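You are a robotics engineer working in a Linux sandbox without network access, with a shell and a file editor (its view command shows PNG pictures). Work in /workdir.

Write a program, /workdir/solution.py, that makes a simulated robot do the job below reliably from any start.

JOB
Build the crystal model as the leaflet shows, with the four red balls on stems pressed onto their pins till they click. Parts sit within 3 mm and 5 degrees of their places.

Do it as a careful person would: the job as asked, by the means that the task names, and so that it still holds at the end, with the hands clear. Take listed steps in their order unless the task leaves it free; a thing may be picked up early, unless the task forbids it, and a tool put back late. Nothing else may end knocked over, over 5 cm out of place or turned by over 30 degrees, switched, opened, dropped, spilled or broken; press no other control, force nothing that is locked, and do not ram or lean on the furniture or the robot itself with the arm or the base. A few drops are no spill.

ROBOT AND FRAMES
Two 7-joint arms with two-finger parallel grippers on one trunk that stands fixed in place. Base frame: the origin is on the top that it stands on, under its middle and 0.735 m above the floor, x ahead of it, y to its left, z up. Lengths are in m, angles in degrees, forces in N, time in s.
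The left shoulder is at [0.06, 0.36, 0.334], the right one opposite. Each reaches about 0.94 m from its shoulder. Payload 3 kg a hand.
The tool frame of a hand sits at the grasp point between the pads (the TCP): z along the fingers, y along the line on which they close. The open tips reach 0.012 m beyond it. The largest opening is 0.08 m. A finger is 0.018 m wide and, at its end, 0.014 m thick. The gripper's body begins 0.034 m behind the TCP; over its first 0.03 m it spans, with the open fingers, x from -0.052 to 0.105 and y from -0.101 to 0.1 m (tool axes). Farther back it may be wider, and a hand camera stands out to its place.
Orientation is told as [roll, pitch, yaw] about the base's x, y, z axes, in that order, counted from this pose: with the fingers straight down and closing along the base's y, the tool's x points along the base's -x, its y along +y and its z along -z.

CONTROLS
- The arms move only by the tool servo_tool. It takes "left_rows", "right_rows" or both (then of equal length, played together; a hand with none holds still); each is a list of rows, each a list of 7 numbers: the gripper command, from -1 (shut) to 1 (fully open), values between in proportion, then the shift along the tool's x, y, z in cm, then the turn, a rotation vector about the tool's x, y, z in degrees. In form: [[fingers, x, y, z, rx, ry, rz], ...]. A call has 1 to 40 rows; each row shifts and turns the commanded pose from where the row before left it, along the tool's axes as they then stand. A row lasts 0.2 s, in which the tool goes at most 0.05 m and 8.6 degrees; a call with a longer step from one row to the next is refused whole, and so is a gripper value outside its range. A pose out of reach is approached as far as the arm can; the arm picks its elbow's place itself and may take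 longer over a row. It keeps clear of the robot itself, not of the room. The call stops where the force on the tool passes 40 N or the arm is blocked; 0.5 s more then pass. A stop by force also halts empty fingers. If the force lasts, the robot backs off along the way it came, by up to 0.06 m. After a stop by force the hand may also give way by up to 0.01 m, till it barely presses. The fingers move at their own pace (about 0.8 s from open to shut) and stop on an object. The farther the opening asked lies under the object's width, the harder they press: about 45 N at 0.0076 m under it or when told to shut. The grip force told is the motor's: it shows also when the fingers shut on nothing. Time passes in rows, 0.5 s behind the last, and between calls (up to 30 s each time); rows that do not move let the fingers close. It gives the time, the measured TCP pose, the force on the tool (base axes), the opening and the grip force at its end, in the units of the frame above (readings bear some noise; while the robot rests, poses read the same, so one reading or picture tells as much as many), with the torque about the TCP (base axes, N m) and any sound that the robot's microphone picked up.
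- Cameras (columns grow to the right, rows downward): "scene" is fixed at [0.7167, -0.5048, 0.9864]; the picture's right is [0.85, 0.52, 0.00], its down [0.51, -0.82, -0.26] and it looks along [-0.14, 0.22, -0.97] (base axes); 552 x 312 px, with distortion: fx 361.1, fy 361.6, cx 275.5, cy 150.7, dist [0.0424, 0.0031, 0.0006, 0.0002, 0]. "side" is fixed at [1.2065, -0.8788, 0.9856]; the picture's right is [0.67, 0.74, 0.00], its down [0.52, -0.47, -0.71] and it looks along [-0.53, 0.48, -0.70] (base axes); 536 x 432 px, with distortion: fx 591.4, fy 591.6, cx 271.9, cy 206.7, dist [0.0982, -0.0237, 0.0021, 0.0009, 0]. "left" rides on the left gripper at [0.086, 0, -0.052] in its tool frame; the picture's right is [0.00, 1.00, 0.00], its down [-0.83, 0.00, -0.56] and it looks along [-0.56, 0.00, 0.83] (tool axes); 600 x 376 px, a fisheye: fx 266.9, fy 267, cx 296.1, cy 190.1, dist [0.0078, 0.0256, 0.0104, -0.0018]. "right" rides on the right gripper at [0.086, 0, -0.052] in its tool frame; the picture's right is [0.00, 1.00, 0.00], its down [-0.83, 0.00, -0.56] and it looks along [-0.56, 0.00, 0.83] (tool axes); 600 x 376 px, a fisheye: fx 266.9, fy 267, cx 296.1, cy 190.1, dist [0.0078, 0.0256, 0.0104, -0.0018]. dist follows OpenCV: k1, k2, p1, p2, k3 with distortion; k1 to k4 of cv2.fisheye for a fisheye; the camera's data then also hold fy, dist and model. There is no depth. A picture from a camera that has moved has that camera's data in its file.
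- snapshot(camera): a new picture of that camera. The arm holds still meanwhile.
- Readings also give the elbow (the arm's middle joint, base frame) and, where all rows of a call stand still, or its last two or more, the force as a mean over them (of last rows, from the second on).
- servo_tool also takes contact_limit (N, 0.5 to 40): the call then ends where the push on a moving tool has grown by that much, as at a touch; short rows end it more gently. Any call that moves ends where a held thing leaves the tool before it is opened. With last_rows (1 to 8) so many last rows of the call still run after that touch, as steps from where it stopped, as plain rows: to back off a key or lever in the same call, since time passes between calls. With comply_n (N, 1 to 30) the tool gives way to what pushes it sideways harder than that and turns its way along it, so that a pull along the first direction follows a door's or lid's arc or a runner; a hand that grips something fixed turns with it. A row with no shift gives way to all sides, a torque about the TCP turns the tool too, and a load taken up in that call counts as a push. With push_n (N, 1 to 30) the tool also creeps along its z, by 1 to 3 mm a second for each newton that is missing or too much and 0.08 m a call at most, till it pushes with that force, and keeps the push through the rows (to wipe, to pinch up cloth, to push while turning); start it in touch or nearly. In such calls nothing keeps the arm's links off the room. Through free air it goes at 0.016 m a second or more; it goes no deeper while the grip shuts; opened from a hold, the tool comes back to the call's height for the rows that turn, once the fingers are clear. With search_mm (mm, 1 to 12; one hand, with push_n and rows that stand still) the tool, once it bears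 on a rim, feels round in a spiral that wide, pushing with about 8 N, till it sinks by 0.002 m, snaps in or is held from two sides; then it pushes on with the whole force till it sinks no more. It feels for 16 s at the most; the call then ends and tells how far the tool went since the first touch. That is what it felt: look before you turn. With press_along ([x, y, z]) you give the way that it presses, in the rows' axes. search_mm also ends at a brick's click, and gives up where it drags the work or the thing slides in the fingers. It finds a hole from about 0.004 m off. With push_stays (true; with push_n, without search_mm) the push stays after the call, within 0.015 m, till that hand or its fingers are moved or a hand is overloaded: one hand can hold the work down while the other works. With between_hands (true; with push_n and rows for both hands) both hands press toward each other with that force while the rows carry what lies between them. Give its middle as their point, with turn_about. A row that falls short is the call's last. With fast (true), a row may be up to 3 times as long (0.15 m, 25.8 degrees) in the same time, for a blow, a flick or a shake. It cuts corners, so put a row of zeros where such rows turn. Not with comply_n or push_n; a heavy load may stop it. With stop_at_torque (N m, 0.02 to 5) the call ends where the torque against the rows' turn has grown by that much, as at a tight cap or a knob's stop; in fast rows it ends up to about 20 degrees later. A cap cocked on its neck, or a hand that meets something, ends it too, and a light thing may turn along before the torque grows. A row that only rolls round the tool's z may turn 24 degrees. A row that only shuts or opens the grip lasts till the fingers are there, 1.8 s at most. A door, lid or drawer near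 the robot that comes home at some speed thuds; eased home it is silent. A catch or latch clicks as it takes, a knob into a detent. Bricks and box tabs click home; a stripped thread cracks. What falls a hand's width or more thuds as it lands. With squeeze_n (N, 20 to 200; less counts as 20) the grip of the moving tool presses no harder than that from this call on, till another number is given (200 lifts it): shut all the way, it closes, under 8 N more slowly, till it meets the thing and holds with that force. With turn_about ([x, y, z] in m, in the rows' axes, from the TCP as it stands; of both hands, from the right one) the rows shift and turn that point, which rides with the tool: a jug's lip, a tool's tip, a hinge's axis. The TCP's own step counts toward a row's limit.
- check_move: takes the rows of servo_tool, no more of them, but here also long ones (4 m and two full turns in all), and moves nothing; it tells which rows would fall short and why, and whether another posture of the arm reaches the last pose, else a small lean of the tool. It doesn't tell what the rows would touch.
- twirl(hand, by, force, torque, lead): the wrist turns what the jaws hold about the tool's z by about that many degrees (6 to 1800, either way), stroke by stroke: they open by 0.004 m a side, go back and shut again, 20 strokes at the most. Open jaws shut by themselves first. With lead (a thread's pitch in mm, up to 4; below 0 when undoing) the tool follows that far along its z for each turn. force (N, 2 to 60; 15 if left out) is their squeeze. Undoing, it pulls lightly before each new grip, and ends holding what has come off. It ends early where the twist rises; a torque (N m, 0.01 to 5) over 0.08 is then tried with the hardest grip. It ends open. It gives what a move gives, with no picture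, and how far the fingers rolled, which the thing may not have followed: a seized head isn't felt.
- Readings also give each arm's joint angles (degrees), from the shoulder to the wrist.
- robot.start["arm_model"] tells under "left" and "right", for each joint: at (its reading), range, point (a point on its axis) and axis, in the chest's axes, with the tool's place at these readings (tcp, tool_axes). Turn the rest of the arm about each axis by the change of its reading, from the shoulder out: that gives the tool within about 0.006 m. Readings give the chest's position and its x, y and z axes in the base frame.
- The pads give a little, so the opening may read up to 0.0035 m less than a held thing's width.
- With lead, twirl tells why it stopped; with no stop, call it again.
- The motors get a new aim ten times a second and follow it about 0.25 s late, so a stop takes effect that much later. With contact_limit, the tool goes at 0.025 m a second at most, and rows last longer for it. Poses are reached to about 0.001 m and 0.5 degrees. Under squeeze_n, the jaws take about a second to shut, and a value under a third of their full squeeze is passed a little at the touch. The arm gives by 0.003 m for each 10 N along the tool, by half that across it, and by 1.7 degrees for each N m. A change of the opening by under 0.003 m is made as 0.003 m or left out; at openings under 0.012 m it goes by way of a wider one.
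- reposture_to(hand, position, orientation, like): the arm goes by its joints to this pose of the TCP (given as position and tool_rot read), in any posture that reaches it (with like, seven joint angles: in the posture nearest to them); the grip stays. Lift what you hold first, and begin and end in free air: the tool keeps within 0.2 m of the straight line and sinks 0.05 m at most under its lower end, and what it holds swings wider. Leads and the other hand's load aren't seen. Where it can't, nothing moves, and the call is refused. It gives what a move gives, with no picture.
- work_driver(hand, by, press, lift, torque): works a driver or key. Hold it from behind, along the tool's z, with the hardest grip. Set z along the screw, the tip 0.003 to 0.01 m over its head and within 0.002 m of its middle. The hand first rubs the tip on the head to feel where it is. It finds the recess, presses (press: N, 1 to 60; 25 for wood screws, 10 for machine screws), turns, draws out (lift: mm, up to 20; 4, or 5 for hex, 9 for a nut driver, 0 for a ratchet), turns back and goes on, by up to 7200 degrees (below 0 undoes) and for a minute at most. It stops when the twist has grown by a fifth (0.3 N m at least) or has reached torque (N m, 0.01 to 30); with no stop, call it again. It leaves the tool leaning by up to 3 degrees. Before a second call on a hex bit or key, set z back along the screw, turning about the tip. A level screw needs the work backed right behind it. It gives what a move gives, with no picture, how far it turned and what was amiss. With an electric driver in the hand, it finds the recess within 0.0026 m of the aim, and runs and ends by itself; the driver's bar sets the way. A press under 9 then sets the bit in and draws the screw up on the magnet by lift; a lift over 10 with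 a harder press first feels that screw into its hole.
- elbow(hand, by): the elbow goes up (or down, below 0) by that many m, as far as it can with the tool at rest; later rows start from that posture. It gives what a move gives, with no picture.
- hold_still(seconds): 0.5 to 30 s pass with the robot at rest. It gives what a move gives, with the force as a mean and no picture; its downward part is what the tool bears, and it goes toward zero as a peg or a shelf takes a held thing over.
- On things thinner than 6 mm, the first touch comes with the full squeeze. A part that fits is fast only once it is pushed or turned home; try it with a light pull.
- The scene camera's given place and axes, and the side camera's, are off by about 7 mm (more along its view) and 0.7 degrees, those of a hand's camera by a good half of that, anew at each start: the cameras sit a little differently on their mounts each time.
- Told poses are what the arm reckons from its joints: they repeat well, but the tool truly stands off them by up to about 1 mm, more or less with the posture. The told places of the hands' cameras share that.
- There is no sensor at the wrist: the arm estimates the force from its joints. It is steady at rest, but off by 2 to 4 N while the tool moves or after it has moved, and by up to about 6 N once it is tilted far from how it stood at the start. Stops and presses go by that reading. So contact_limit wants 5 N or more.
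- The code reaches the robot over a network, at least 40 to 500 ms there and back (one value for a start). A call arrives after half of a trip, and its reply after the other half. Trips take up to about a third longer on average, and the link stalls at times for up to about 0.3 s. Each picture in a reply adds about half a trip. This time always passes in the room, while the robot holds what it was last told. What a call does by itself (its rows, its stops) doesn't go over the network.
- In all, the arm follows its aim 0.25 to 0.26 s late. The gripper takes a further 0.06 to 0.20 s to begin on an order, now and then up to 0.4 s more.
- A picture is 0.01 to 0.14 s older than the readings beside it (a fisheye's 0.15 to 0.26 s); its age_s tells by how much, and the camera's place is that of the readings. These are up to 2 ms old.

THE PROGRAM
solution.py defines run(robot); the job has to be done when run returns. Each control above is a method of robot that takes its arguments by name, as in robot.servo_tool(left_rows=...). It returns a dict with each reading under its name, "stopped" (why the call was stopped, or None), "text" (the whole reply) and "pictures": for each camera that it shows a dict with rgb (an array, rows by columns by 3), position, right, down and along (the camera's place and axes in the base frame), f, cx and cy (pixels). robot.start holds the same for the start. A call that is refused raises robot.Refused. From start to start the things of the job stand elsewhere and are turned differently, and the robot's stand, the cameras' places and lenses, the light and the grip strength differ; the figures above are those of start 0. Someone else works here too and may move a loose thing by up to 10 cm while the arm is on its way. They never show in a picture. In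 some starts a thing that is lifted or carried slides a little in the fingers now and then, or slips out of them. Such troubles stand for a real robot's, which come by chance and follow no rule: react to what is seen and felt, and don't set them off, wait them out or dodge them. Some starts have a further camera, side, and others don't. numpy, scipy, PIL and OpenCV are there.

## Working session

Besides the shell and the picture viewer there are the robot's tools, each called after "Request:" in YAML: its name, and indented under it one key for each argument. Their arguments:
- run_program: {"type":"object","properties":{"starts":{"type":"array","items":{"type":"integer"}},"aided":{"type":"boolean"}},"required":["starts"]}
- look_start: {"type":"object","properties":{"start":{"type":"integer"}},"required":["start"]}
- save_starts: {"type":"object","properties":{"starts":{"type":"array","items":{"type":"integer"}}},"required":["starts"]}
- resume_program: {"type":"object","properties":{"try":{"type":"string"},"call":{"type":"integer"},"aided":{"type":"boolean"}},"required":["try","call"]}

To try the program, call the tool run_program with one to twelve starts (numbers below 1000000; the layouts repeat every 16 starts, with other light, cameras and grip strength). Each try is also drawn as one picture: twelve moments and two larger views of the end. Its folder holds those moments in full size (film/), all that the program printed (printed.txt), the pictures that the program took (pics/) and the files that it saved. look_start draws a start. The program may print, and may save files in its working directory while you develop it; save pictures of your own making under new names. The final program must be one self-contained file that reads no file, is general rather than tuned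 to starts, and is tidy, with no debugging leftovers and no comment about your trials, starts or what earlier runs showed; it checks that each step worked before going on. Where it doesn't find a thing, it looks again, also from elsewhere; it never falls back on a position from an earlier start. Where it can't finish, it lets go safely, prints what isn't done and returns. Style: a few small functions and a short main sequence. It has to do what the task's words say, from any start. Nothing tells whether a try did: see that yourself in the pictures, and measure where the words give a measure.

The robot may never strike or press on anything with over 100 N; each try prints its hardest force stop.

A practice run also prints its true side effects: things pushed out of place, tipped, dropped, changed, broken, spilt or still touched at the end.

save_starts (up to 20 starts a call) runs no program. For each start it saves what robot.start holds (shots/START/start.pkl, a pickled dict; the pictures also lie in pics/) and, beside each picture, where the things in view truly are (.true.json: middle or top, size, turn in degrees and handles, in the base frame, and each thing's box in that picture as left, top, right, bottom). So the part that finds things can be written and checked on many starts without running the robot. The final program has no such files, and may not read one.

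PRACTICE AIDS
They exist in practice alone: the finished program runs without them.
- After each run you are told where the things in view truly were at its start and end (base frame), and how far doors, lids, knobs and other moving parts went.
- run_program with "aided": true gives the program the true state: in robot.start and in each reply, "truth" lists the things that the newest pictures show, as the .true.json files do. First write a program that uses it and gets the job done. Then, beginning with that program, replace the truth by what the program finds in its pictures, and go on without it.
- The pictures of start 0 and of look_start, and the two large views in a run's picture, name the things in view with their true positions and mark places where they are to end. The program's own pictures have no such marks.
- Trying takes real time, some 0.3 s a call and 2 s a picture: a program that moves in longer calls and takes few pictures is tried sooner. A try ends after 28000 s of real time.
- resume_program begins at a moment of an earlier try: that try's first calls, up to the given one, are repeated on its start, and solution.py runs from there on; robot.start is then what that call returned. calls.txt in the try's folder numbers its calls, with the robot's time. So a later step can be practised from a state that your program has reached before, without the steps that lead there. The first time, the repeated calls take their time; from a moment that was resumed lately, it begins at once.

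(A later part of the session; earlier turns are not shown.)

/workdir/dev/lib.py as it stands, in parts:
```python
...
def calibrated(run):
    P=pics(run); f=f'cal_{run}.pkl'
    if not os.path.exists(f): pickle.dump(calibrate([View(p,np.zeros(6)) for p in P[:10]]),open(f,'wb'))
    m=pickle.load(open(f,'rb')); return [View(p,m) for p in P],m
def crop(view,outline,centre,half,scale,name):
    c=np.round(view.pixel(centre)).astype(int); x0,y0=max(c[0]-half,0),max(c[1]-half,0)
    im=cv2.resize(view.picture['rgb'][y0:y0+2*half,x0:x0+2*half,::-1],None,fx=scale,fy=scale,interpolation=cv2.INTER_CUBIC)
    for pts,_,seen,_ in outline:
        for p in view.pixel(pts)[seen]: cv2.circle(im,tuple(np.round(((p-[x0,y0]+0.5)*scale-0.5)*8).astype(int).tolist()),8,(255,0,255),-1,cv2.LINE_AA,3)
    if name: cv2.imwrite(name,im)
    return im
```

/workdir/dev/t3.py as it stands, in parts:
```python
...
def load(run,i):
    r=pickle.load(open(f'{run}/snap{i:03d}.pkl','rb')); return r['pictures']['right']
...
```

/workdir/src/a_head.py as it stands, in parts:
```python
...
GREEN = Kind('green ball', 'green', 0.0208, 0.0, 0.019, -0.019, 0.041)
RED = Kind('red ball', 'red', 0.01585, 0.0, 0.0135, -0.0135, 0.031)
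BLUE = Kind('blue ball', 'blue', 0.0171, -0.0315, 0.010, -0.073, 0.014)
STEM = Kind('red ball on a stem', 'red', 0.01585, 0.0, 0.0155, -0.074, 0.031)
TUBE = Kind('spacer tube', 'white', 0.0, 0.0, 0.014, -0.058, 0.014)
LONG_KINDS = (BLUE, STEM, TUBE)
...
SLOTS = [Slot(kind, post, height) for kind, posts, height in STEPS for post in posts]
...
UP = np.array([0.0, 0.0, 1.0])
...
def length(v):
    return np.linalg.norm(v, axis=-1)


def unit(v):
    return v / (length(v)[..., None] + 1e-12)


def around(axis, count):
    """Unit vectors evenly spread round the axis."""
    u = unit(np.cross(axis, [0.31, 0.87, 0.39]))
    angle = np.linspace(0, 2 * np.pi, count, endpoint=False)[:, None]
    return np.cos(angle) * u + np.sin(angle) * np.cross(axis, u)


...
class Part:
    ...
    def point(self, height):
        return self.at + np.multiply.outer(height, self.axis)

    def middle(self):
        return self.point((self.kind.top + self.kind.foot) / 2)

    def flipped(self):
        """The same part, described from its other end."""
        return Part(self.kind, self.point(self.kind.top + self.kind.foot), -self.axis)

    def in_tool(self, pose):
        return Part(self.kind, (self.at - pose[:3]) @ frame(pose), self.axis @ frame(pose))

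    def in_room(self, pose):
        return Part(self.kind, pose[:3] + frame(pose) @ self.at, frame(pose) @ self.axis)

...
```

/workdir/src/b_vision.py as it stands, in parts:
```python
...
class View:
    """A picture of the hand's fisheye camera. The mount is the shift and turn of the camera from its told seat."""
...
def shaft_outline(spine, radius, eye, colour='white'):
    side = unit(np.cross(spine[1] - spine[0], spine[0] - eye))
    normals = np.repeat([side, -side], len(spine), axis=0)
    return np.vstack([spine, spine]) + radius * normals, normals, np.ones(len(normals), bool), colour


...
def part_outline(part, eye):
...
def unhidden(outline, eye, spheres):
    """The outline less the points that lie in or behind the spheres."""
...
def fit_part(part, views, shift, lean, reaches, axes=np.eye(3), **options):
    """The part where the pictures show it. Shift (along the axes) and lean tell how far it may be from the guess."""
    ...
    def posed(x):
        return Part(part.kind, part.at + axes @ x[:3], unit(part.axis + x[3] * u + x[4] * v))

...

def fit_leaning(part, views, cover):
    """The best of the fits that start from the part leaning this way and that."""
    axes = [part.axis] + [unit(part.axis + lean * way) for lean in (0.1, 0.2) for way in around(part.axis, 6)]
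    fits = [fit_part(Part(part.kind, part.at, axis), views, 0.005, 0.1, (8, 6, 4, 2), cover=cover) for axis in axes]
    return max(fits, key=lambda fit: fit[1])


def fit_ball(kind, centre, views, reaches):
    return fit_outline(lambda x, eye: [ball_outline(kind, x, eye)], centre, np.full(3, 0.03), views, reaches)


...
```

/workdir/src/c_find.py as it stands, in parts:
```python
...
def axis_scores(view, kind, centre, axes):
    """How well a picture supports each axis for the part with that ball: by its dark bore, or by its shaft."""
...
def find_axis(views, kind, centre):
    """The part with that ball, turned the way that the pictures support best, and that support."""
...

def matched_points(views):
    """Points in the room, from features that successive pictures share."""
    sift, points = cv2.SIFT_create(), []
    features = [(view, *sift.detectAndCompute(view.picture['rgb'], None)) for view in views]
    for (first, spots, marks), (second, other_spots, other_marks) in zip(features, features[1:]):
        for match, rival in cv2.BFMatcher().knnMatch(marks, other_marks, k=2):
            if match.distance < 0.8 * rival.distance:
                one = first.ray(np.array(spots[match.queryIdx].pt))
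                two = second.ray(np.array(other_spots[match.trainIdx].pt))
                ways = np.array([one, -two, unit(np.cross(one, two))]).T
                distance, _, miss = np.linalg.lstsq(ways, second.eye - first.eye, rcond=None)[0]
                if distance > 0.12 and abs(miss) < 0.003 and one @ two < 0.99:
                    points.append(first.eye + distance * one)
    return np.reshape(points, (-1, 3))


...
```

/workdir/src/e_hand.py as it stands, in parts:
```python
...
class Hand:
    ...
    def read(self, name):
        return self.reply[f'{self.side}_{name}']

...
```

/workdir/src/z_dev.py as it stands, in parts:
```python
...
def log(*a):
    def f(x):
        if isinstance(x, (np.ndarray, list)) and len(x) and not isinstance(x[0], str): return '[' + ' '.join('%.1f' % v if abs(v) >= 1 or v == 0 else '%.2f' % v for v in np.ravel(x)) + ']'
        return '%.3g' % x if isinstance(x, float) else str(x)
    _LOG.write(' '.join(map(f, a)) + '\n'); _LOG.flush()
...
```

View /workdir/tmp/m.png

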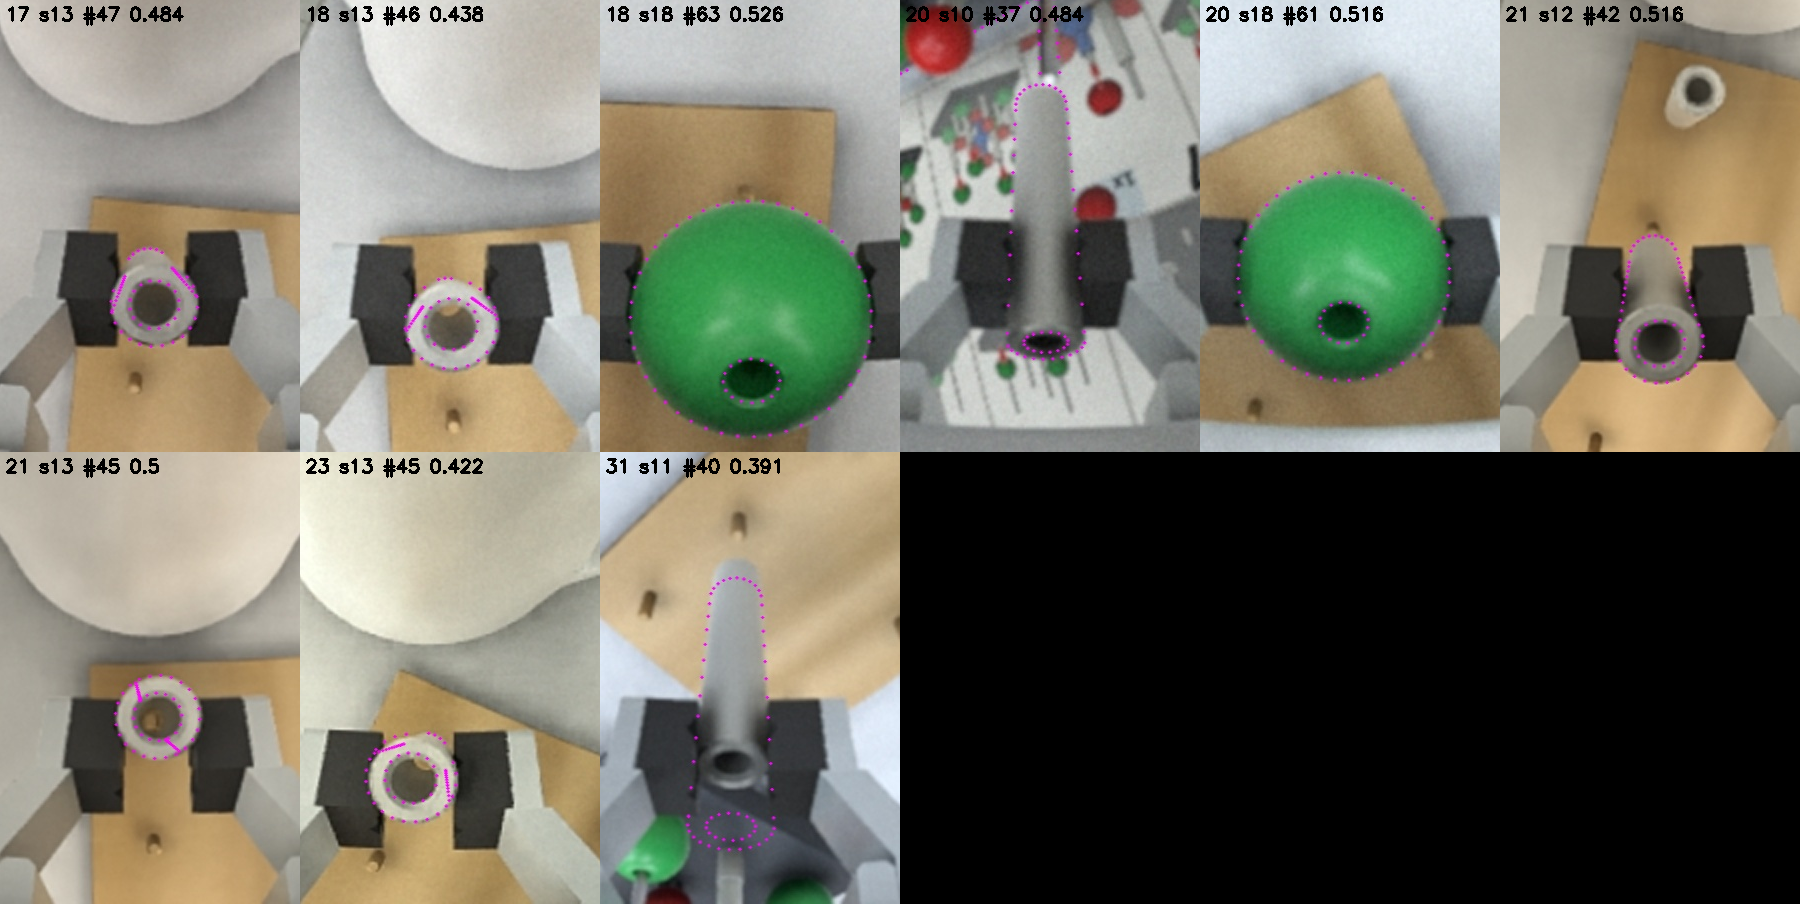

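```bash
cd /workdir && python3 - <<'E'
def sub(p,a,b):
    s=open(p).read(); assert a in s,(p,a); open(p,'w').write(s.replace(a,b))
sub('/workdir/src/b_vision.py','''    side = unit(np.cross(spine[1] - spine[0], spine[0] - eye))
    normals = np.repeat([side, -side], len(spine), axis=0)
    return np.vstack([spine, spine]) + radius * normals, normals, np.ones(len(normals), bool), colour
''','''    axis = unit(spine[1] - spine[0])
    side = np.cross(axis, spine[0] - eye)
    sine = min(radius / (length(side) + 1e-9), 0.9)
    inward, outward = sine * np.cross(axis, unit(side)), np.sqrt(1 - sine ** 2) * unit(side)
    normals = np.repeat([inward + outward, inward - outward], len(spine), axis=0)
    return np.vstack([spine, spine]) + radius * normals, normals, np.full(len(normals), sine < 0.7), colour
''')
s=open('/workdir/src/b_vision.py').read()
old=s[s.index('def fit_leaning'):s.index('def fit_ball(')]
sub('/workdir/src/b_vision.py',old,'''def fit_best(guesses, *arguments, **options):
    """The best of the fits from several guesses. The first one stands unless another is clearly better."""
    fits = [fit_part(guess, *arguments, **options) for guess in guesses]
    return max(fits, key=lambda fit: fit[1] + 0.08 * (fit is fits[0]))


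''')
sub('/workdir/src/a_head.py','''    def flipped(self):''','''    def displaced(self, shift, lean):
        return Part(self.kind, self.at + shift, unit(self.axis + lean))

    def flipped(self):''')
sub('/workdir/src/b_vision.py','''        return Part(part.kind, part.at + axes @ x[:3], unit(part.axis + x[3] * u + x[4] * v))''','''        return part.displaced(axes @ x[:3], x[3] * u + x[4] * v)''')
E
cat > dev/t12.py <<'E'
exec(open('/workdir/dev/lib.py').read())
K={k.name:k for k in(GREEN,RED,BLUE,STEM,TUBE)}
p=Part(TUBE,np.zeros(3),UP); pts,n,_,_=shaft_outline(p.point(np.array([0,0.01])),0.007,np.array([0.02,0,0.1])); print(((np.array([0.02,0,0.1])-pts)*n).sum(1))
ims=[]
for f in sorted(glob.glob('/workdir/runs/013_start*/side*.pkl')):
    P,pose,n,at,axis,fs=pickle.load(open(f,'rb')); V=[View(p,np.zeros(6)) for p in P]
    g=Part(K[n],at,axis)
    if '45/side011' in f: g=g.displaced(-0.012*g.axis,0)
    r=g.in_room(pose)
    for spread,re in ((0.005,(8,6,4,2)),(0.003,(8,4,3,2)),(0.005,(5,4,3,2))):
        G=[r]+[r.displaced(0,l*w) for l in (0.06,0.12,0.2) for w in around(r.axis,6)]
        fits=[fit_part(x,V,spread,0.1,re,cover=fs) for x in G]
        q,sh=max(fits,key=lambda f:f[1]); t=q.in_tool(pose)
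        log(f[-20:],n[:8],(t.at-g.at)*1000,np.degrees(np.cross(g.axis,t.axis)),sh,'first',fits[0][1],np.degrees(np.cross(g.axis,fits[0][0].in_tool(pose).axis)))
    if K[n] is TUBE: ims+=[crop(v,unhidden(part_outline(q,v.eye),v.eye,fs),q.middle(),55,4,None) for v in V]
cv2.imwrite('m.png',np.hstack(ims))
E
python3 dev/t12.py
```

```text
[-0. -0. -0. -0.]
_start44/side008.pkl red ball [-1.1 -1.3 -0.00] [-0.33 0.26 -0.00] 0.688 first 0.688 [-0.33 0.26 -0.00]
_start44/side008.pkl red ball [-1.1 -1.3 0.00] [-0.39 0.39 -0.00] 0.681 first 0.674 [-0.36 0.38 -0.00]
_start44/side008.pkl red ball [-1.1 -1.3 0.01] [-0.37 0.32 -0.00] 0.681 first 0.674 [-0.36 0.35 -0.00]
_start44/side012.pkl spacer t [-1.2 -0.40 -1.4] [0.95 2.1 0.02] 0.773 first 0.761 [1.4 2.5 0.03]
_start44/side012.pkl spacer t [-1.5 0.05 -1.4] [1.4 2.4 0.03] 0.784 first 0.784 [1.4 2.4 0.03]
_start44/side012.pkl spacer t [-1.5 0.04 -1.4] [1.5 2.4 0.03] 0.761 first 0.761 [1.5 2.4 0.03]
_start44/side016.pkl blue bal [-0.69 -1.3 -1.4] [0.46 0.33 0.27] 0.705 first 0.692 [0.52 0.41 0.30]
_start44/side016.pkl blue bal [-0.59 -1.4 -1.3] [0.38 0.17 0.22] 0.705 first 0.697 [0.56 0.54 0.33]
_start44/side016.pkl blue bal [-0.62 -1.2 -1.3] [0.65 0.24 0.38] 0.705 first 0.697 [0.55 0.72 0.32]
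_start45/side007.pkl red ball [0.92 1.7 -0.95] [-0.87 0.41 -0.00] 0.697 first 0.69 [-0.82 0.48 -0.00]
_start45/side007.pkl red ball [0.98 1.7 -0.81] [-0.76 0.09 -0.00] 0.711 first 0.662 [-0.64 -0.72 -0.00]
_start45/side007.pkl red ball [0.73 1.7 -1.1] [-0.84 0.58 -0.00] 0.704 first 0.69 [-0.83 0.42 -0.00]
_start45/side011.pkl spacer t [-1.5 2.0 -0.41] [-0.77 -0.17 0.00] 0.851 first 0.725 [-0.65 0.37 0.01]
_start45/side011.pkl spacer t [-1.4 2.0 -0.32] [-0.69 -0.39 0.00] 0.854 first 0.736 [-0.66 0.30 0.00]
_start45/side011.pkl spacer t [-1.6 2.1 -0.53] [-0.67 -0.07 0.00] 0.864 first 0.725 [-0.64 0.35 0.00]
_start45/side015.pkl blue bal [1.4 2.0 0.15] [-0.13 0.17 -0.05] 0.783 first 0.744 [-0.32 0.20 -0.12]
_start45/side015.pkl blue bal [1.4 1.8 0.11] [-0.37 0.27 -0.14] 0.787 first 0.787 [-0.37 0.27 -0.14]
_start45/side015.pkl blue bal [1.3 1.8 0.10] [-0.28 0.37 -0.11] 0.801 first 0.781 [-0.43 0.13 -0.16]
```

View /workdir/tmp/m.png

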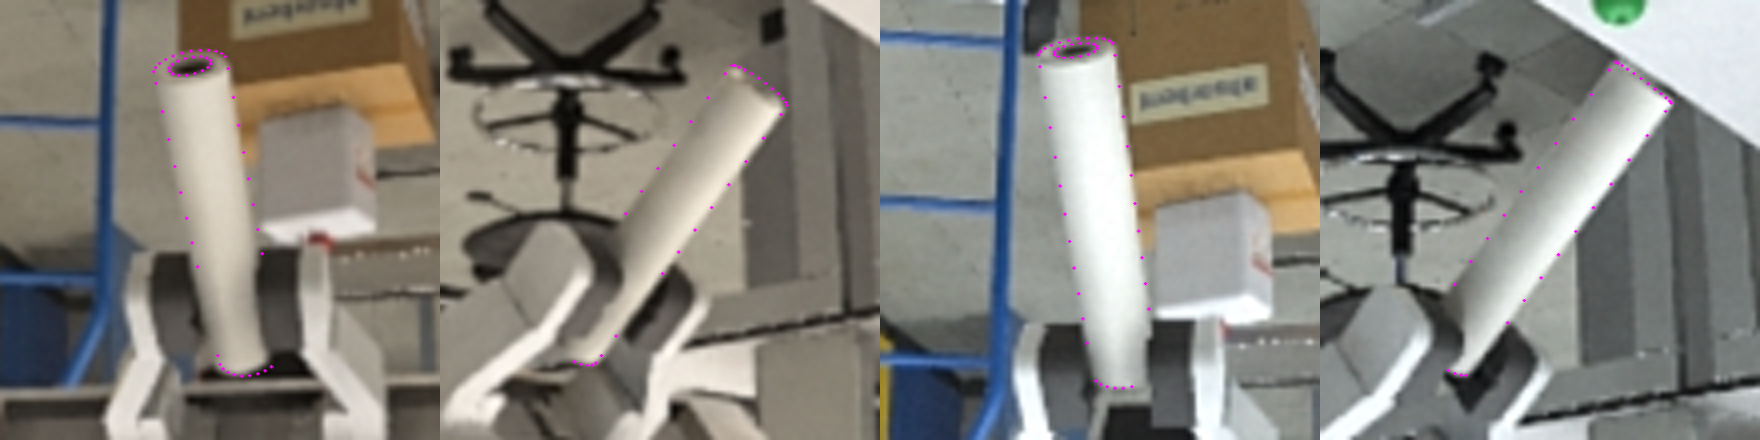

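```bash
cd /workdir && python3 - <<'E'
def sub(p,a,b):
    s=open(p).read(); assert a in s,(p,a); open(p,'w').write(s.replace(a,b))
sub('/workdir/src/c_find.py','def matched_points(views):','''def find_held(view, guess, axes):
    """The held part, which may have slid down or turned in the fingers since the guess. The axes are the tool's."""
    leans = (0, -0.08, 0.08) if guess.kind in LONG_KINDS else (0,)
    guesses = [guess.displaced(-slide * UP, lean * np.cross(guess.axis, axes[:, 1]))
               for slide in (0, 0.005, 0.010, 0.015) for lean in leans]
    part, share = fit_best(guesses, [view], (0.002, 0.001, 0.002), 0.02, (8, 4, 2), axes)
    if part.kind not in LONG_KINDS and axis_scores(view, part.kind, part.at, part.axis[None])[0] < 0.05:
        turned, support = find_axis([view], part.kind, part.at)
        if support > 0.22:
            log('  ! turned', support)  #DEV
            part = turned if turned.axis @ (view.eye - part.at) > 0 else turned.flipped()
    return part, share


def matched_points(views):''')
E
cat > dev/t13.py <<'E'
exec(open('/workdir/dev/lib.py').read())
import re
C=np.array([[0,1,0],[-0.83,0,-0.56],[-0.56,0,0.83]]); C=Rotation.from_matrix(C.T).as_matrix()
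for run in sys.argv[1:]:
    V,m=calibrated(run); t0=time.time()
    i=10; first=True; n=0; prev=None; S={}
    L=open(f'/workdir/runs/{run}/log.txt').read().splitlines()
    for j,l in enumerate(L):
        f=[float(x) for x in re.findall(r'-?\d+\.?\d*(?:e-?\d+)?',l)]
        if l.startswith('=='):
            if not first: i+=1
            first=False; k=int(l.split()[1]); kind=SLOTS[k].kind
        if l.startswith('plate') and not first: i+=10
        if l.split()[0]=='shut': prev=np.array([f[0],0,f[2]])/1000
        if l.split()[0]=='grip' and i<len(V):
            v=V[i]; R=v.told@C.T; tcp=v.picture['position']-R@[0.086,0,-0.052]
            g=Part(kind,tcp+R@prev,UP)
            a,sa=fit_part(g,[v],(0.002,0.001,0.002),0.02,(8,4,2),R)
            b,sb=find_held(v,g,R); n+=1; S.setdefault(kind.name[-6:],[]).append(sb)
            if sa!=sb or sb<0.45: log(run,k,kind.name,L[j+1].split()[0],'tilt',np.degrees(np.arccos(-R[2,2])),sa,sb,(b.at-a.at)*1000,np.degrees(np.cross(a.axis,b.axis))@R)
            prev=(b.at-tcp)@R
        if '#' in l: i+=1
    print(run,n,'t',round((time.time()-t0)/n,2),{k:round(min(v),2) for k,v in S.items()})
E
python3 dev/t13.py 011_start{16,17,18,19,20} 2>&1 | grep -v calib > tmp/a.log & python3 dev/t13.py 011_start{21,22,23,30,31} 2>&1 | grep -v calib > tmp/b.log; wait; cat tmp/a.log tmp/b.log
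```

```text
011_start16 42 t 0.94 {'d ball': np.float64(0.73), 'n ball': np.float64(0.66), 'e ball': np.float64(0.58), 'a stem': np.float64(0.71), 'r tube': np.float64(0.64)}
011_start17 13 spacer tube #47 tilt 49.8 0.641 0.734 [0.02 0.00 -3.5] [-0.02 -0.06 -0.03]
011_start17 44 t 1.05 {'d ball': np.float64(0.69), 'n ball': np.float64(0.64), 'e ball': np.float64(0.54), 'a stem': np.float64(0.79), 'r tube': np.float64(0.66)}
011_start18 18 green ball #63 tilt 29.6 0.491 0.579 [-0.20 -0.05 -0.46] [0.11 0.16 0.06]
011_start18 44 t 1.14 {'d ball': np.float64(0.64), 'n ball': np.float64(0.58), 'e ball': np.float64(0.52), 'a stem': np.float64(0.71), 'r tube': np.float64(0.5)}
011_start19 43 t 1.14 {'d ball': np.float64(0.72), 'n ball': np.float64(0.69), 'e ball': np.float64(0.58), 'a stem': np.float64(0.77), 'r tube': np.float64(0.62)}
011_start20 10 spacer tube #37 tilt 1.02 0.484 0.688 [-0.26 -0.59 -5.3] [-0.60 -4.9 -0.09]
011_start20 42 t 1.15 {'d ball': np.float64(0.75), 'n ball': np.float64(0.48), 'e ball': np.float64(0.63), 'a stem': np.float64(0.65), 'r tube': np.float64(0.59)}
011_start21 12 spacer tube #42 tilt 41.8 0.562 0.672 [1.2 0.20 -3.2] [-0.17 0.75 -0.15]
011_start21 13 spacer tube #45 tilt 54.8 0.65 0.775 [0.70 0.02 -0.07] [-0.08 -4.0 -0.15]
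011_start21 13 spacer tube #46 tilt 54.8 0.65 0.75 [0.84 0.06 -3.2] [-0.24 -4.1 -0.33]
011_start21 42 t 0.94 {'d ball': np.float64(0.72), 'n ball': np.float64(0.69), 'e ball': np.float64(0.51), 'a stem': np.float64(0.74), 'r tube': np.float64(0.56)}
011_start22 29 t 1.11 {'d ball': np.float64(0.77), 'n ball': np.float64(0.7), 'e ball': np.float64(0.56), 'a stem': np.float64(0.76)}
011_start23 13 spacer tube #45 tilt 55 0.625 0.75 [1.7 0.17 -3.8] [0.11 -4.3 0.16]
011_start23 13 spacer tube #46 tilt 55 0.688 0.775 [2.2 -0.04 -8.4] [0.14 -5.1 0.18]
011_start23 44 t 1.13 {'d ball': np.float64(0.69), 'n ball': np.float64(0.69), 'e ball': np.float64(0.59), 'a stem': np.float64(0.74), 'r tube': np.float64(0.67)}
011_start30 44 t 1.11 {'d ball': np.float64(0.7), 'n ball': np.float64(0.66), 'e ball': np.float64(0.61), 'a stem': np.float64(0.73), 'r tube': np.float64(0.58)}
011_start31 10 spacer tube #37 tilt 0.59 0.656 0.812 [-2.4 -1.9 1.3] [0.12 -2.4 0.03]
011_start31 10 spacer tube #38 tilt 0.722 0.5 0.625 [0.02 0.31 -4.9] [0.07 -5.0 0.02]
011_start31 11 spacer tube #40 tilt 9.77 0.328 0.75 [0.62 0.64 -14.8] [0.16 -0.38 0.03]
011_start31 11 spacer tube #43 tilt 9.31 0.469 0.672 [0.03 0.29 -9.1] [0.01 -0.08 0.00]
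011_start31 42 t 1.17 {'d ball': np.float64(0.72), 'n ball': np.float64(0.59), 'e ball': np.float64(0.57), 'a stem': np.float64(0.72), 'r tube': np.float64(0.62)}
```

```bash
cd /workdir && sed -i 's/leans = (0, -0.08, 0.08) if guess.kind in LONG_KINDS else (0,)/leans = (0, -0.08, 0.08) if guess.kind is STEM else (0,)/' src/c_find.py && sed -i 's/fit\[1\] + 0.08 \* (fit is fits\[0\])/fit[1] + 0.13 * (fit is fits[0])/' src/b_vision.py
python3 dev/t13.py 011_start{17,20,21} 2>&1 | grep -v calib > tmp/a.log & python3 dev/t13.py 011_start{23,31,18} 2>&1 | grep -v calib > tmp/b.log; wait; cat tmp/a.log tmp/b.log | cut -c1-150;  grep -A28 "== 11 " runs/011_start31/log.txt | cut -c1-130
python3 - <<'E'
import cv2,numpy as np
fs=[f'/workdir/runs/011_start31/o{n:03d}.jpg' for n in (37,38,40,41,42,43)]
cv2.imwrite('/workdir/tmp/m.png',np.hstack([cv2.imread(f)[250:752,450:750] for f in fs]))
E
```

```text
011_start17 44 t 0.8 {'d ball': np.float64(0.69), 'n ball': np.float64(0.64), 'e ball': np.float64(0.54), 'a stem': np.float64(0.79), 'r tube': np.flo
011_start20 42 t 0.79 {'d ball': np.float64(0.75), 'n ball': np.float64(0.48), 'e ball': np.float64(0.63), 'a stem': np.float64(0.65), 'r tube': np.fl
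011_start21 42 t 0.83 {'d ball': np.float64(0.72), 'n ball': np.float64(0.69), 'e ball': np.float64(0.51), 'a stem': np.float64(0.74), 'r tube': np.fl
011_start23 44 t 0.83 {'d ball': np.float64(0.69), 'n ball': np.float64(0.69), 'e ball': np.float64(0.59), 'a stem': np.float64(0.74), 'r tube': np.fl
011_start31 11 spacer tube #40 tilt 9.77 0.328 0.75 [0.62 0.64 -14.8] [0.16 -0.38 0.03]
011_start31 11 spacer tube #43 tilt 9.31 0.469 0.672 [0.03 0.29 -9.1] [0.01 -0.08 0.00]
011_start31 42 t 0.76 {'d ball': np.float64(0.72), 'n ball': np.float64(0.59), 'e ball': np.float64(0.57), 'a stem': np.float64(0.72), 'r tube': np.fl
011_start18 44 t 0.84 {'d ball': np.float64(0.64), 'n ball': np.float64(0.49), 'e ball': np.float64(0.52), 'a stem': np.float64(0.71), 'r tube': np.fl
== 11 spacer tube Post(x=0.055, y=0.055, tip=0.17) t 492
  plan spacer tube [352.7 -368.8 66.0] [43.3 10.0 0.0] short 0 cost 4.65 room 29.8 [29.8 40.7 91.0 44.4]
    hover [-0.79 -0.08 -0.00] share 0.75 q [-3.3 -14.1 3.7 170.3 -11.5 31.5 -33.1]
      #39 hover
    shut [-0.47 -0.52 0.02] [-1.7 -1.1 3.1]
    grip [0.01 0.29 1.1] axis [0.30 0.20 0.05] share 0.391 gap 12.9
      #40 grip
  setting 1.8 60 0.147
    grip [0.83 0.53 3.2] axis [0.25 -0.09 0.04] share 0.312 gap 12.9
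      #41 grip
    plate [0.18 -0.25] 0.0442 share 0.852
    miss [-0.51 2.1 -5.2] [0.10 0.08 0.06]
    move [607.0 -183.7 151.0] [60.0 9.9 0.56] miss [-0.29 -0.46 49.6] [-0.10 0.02 0.04] stopped in row 10 (right hand): the force 
    down to 198 of 147 [-1.6 -1.9 -0.10]
    grip [1.3 0.64 4.4] axis [-0.40 0.07 -0.07] share 0.375 gap 12.9
      #42 grip
    plate [-0.01 0.26] -0.0311 share 0.829
    miss [0.86 1.8 1.0] [0.10 0.01 -0.34]
    move [608.2 -181.7 152.1] [60.0 9.8 0.16] miss [-0.66 -0.10 66.6] [-0.20 -0.21 -0.16] stopped in row 6 (right hand): the force
    down to 215 of 147 [-2.3 -1.4 -1.3]
    grip [1.4 0.63 5.1] axis [0.13 0.12 0.02] share 0.375 gap 12.9
      #43 grip
    plate [0.00 -0.01] -0.0328 share 0.823
    miss [-2.0 -2.7 -0.83] [0.20 0.19 0.29]
    down to 147 of 147 [-3.1 -3.3 4.1]
== 12 spacer tube Post(x=-0.055, y=-0.055, tip=0.17) t 531
  plan spacer tube [254.7 -363.8 66.0] [-1.1 30.0 0.0] short 0 cost 8.05 room 13.5 [13.5 27.1 96.0 42.6]
    hover [-1.3 0.48 0.00] share 0.766 q [-1.5 -17.9 0.30 172.3 0.60 55.7 -0.30]
      #44 hover
```

View /workdir/tmp/m.png

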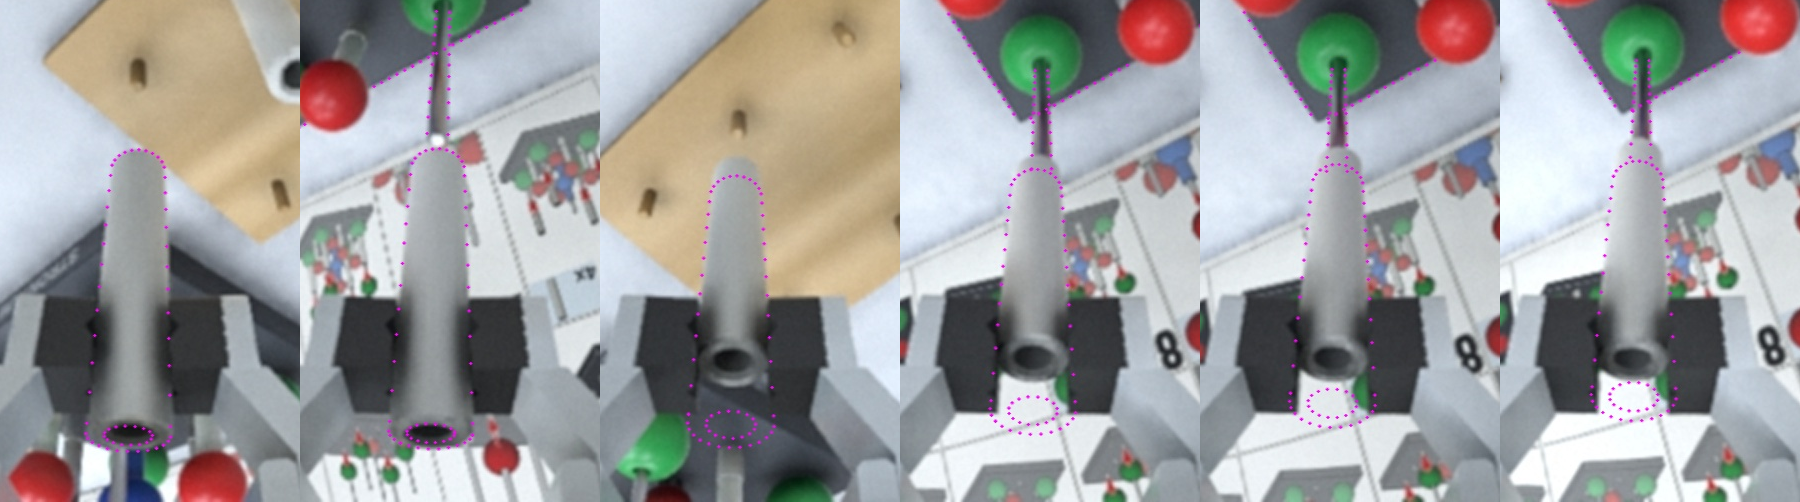

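```bash
cd /workdir && sed -e 's/if sa!=sb or sb<0.45: log(/if k==11: ims.append(crop(v,part_outline(b,v.eye),b.point(-0.01),75,3,None)[:440]); log(prev*1000,(b.at-tcp)@R*1000,/' -e 's/^for run in/ims=[]\nfor run in/' -e 's/if l.split()\[0\]==.grip. and i<len(V)/if l.split()[0]=="grip" and k==11/' dev/t13.py > tmp/t13b.py; echo 'h=min(i.shape[0] for i in ims); cv2.imwrite("m.png",np.hstack([i[:h] for i in ims]))' >> tmp/t13b.py; python3 tmp/t13b.py 011_start31 | cut -c1-200
```

```text
[-0.47 0.0 0.02] [-3.2 0.13 15.2] 011_start31 11 spacer tube #40 tilt 9.77 0.328 0.75 [0.62 0.64 -14.8] [0.16 -0.38 0.03]
[-3.2 0.13 15.2] [-3.7 0.09 16.4] 011_start31 11 spacer tube #41 tilt 9.65 0.656 0.656 [-0.00 -0.00 0.00] [-0.00 0.00 -0.00]
[-3.7 0.09 16.4] [-2.5 0.23 15.9] 011_start31 11 spacer tube #42 tilt 9.65 0.656 0.656 [-0.00 -0.00 0.00] [0.00 0.00 0.00]
[-2.5 0.23 15.9] [-4.3 0.31 25.0] 011_start31 11 spacer tube #43 tilt 9.31 0.469 0.672 [0.03 0.29 -9.1] [0.01 -0.08 0.00]
011_start31 4 t 0.67 {'r tube': np.float64(0.66)}
```

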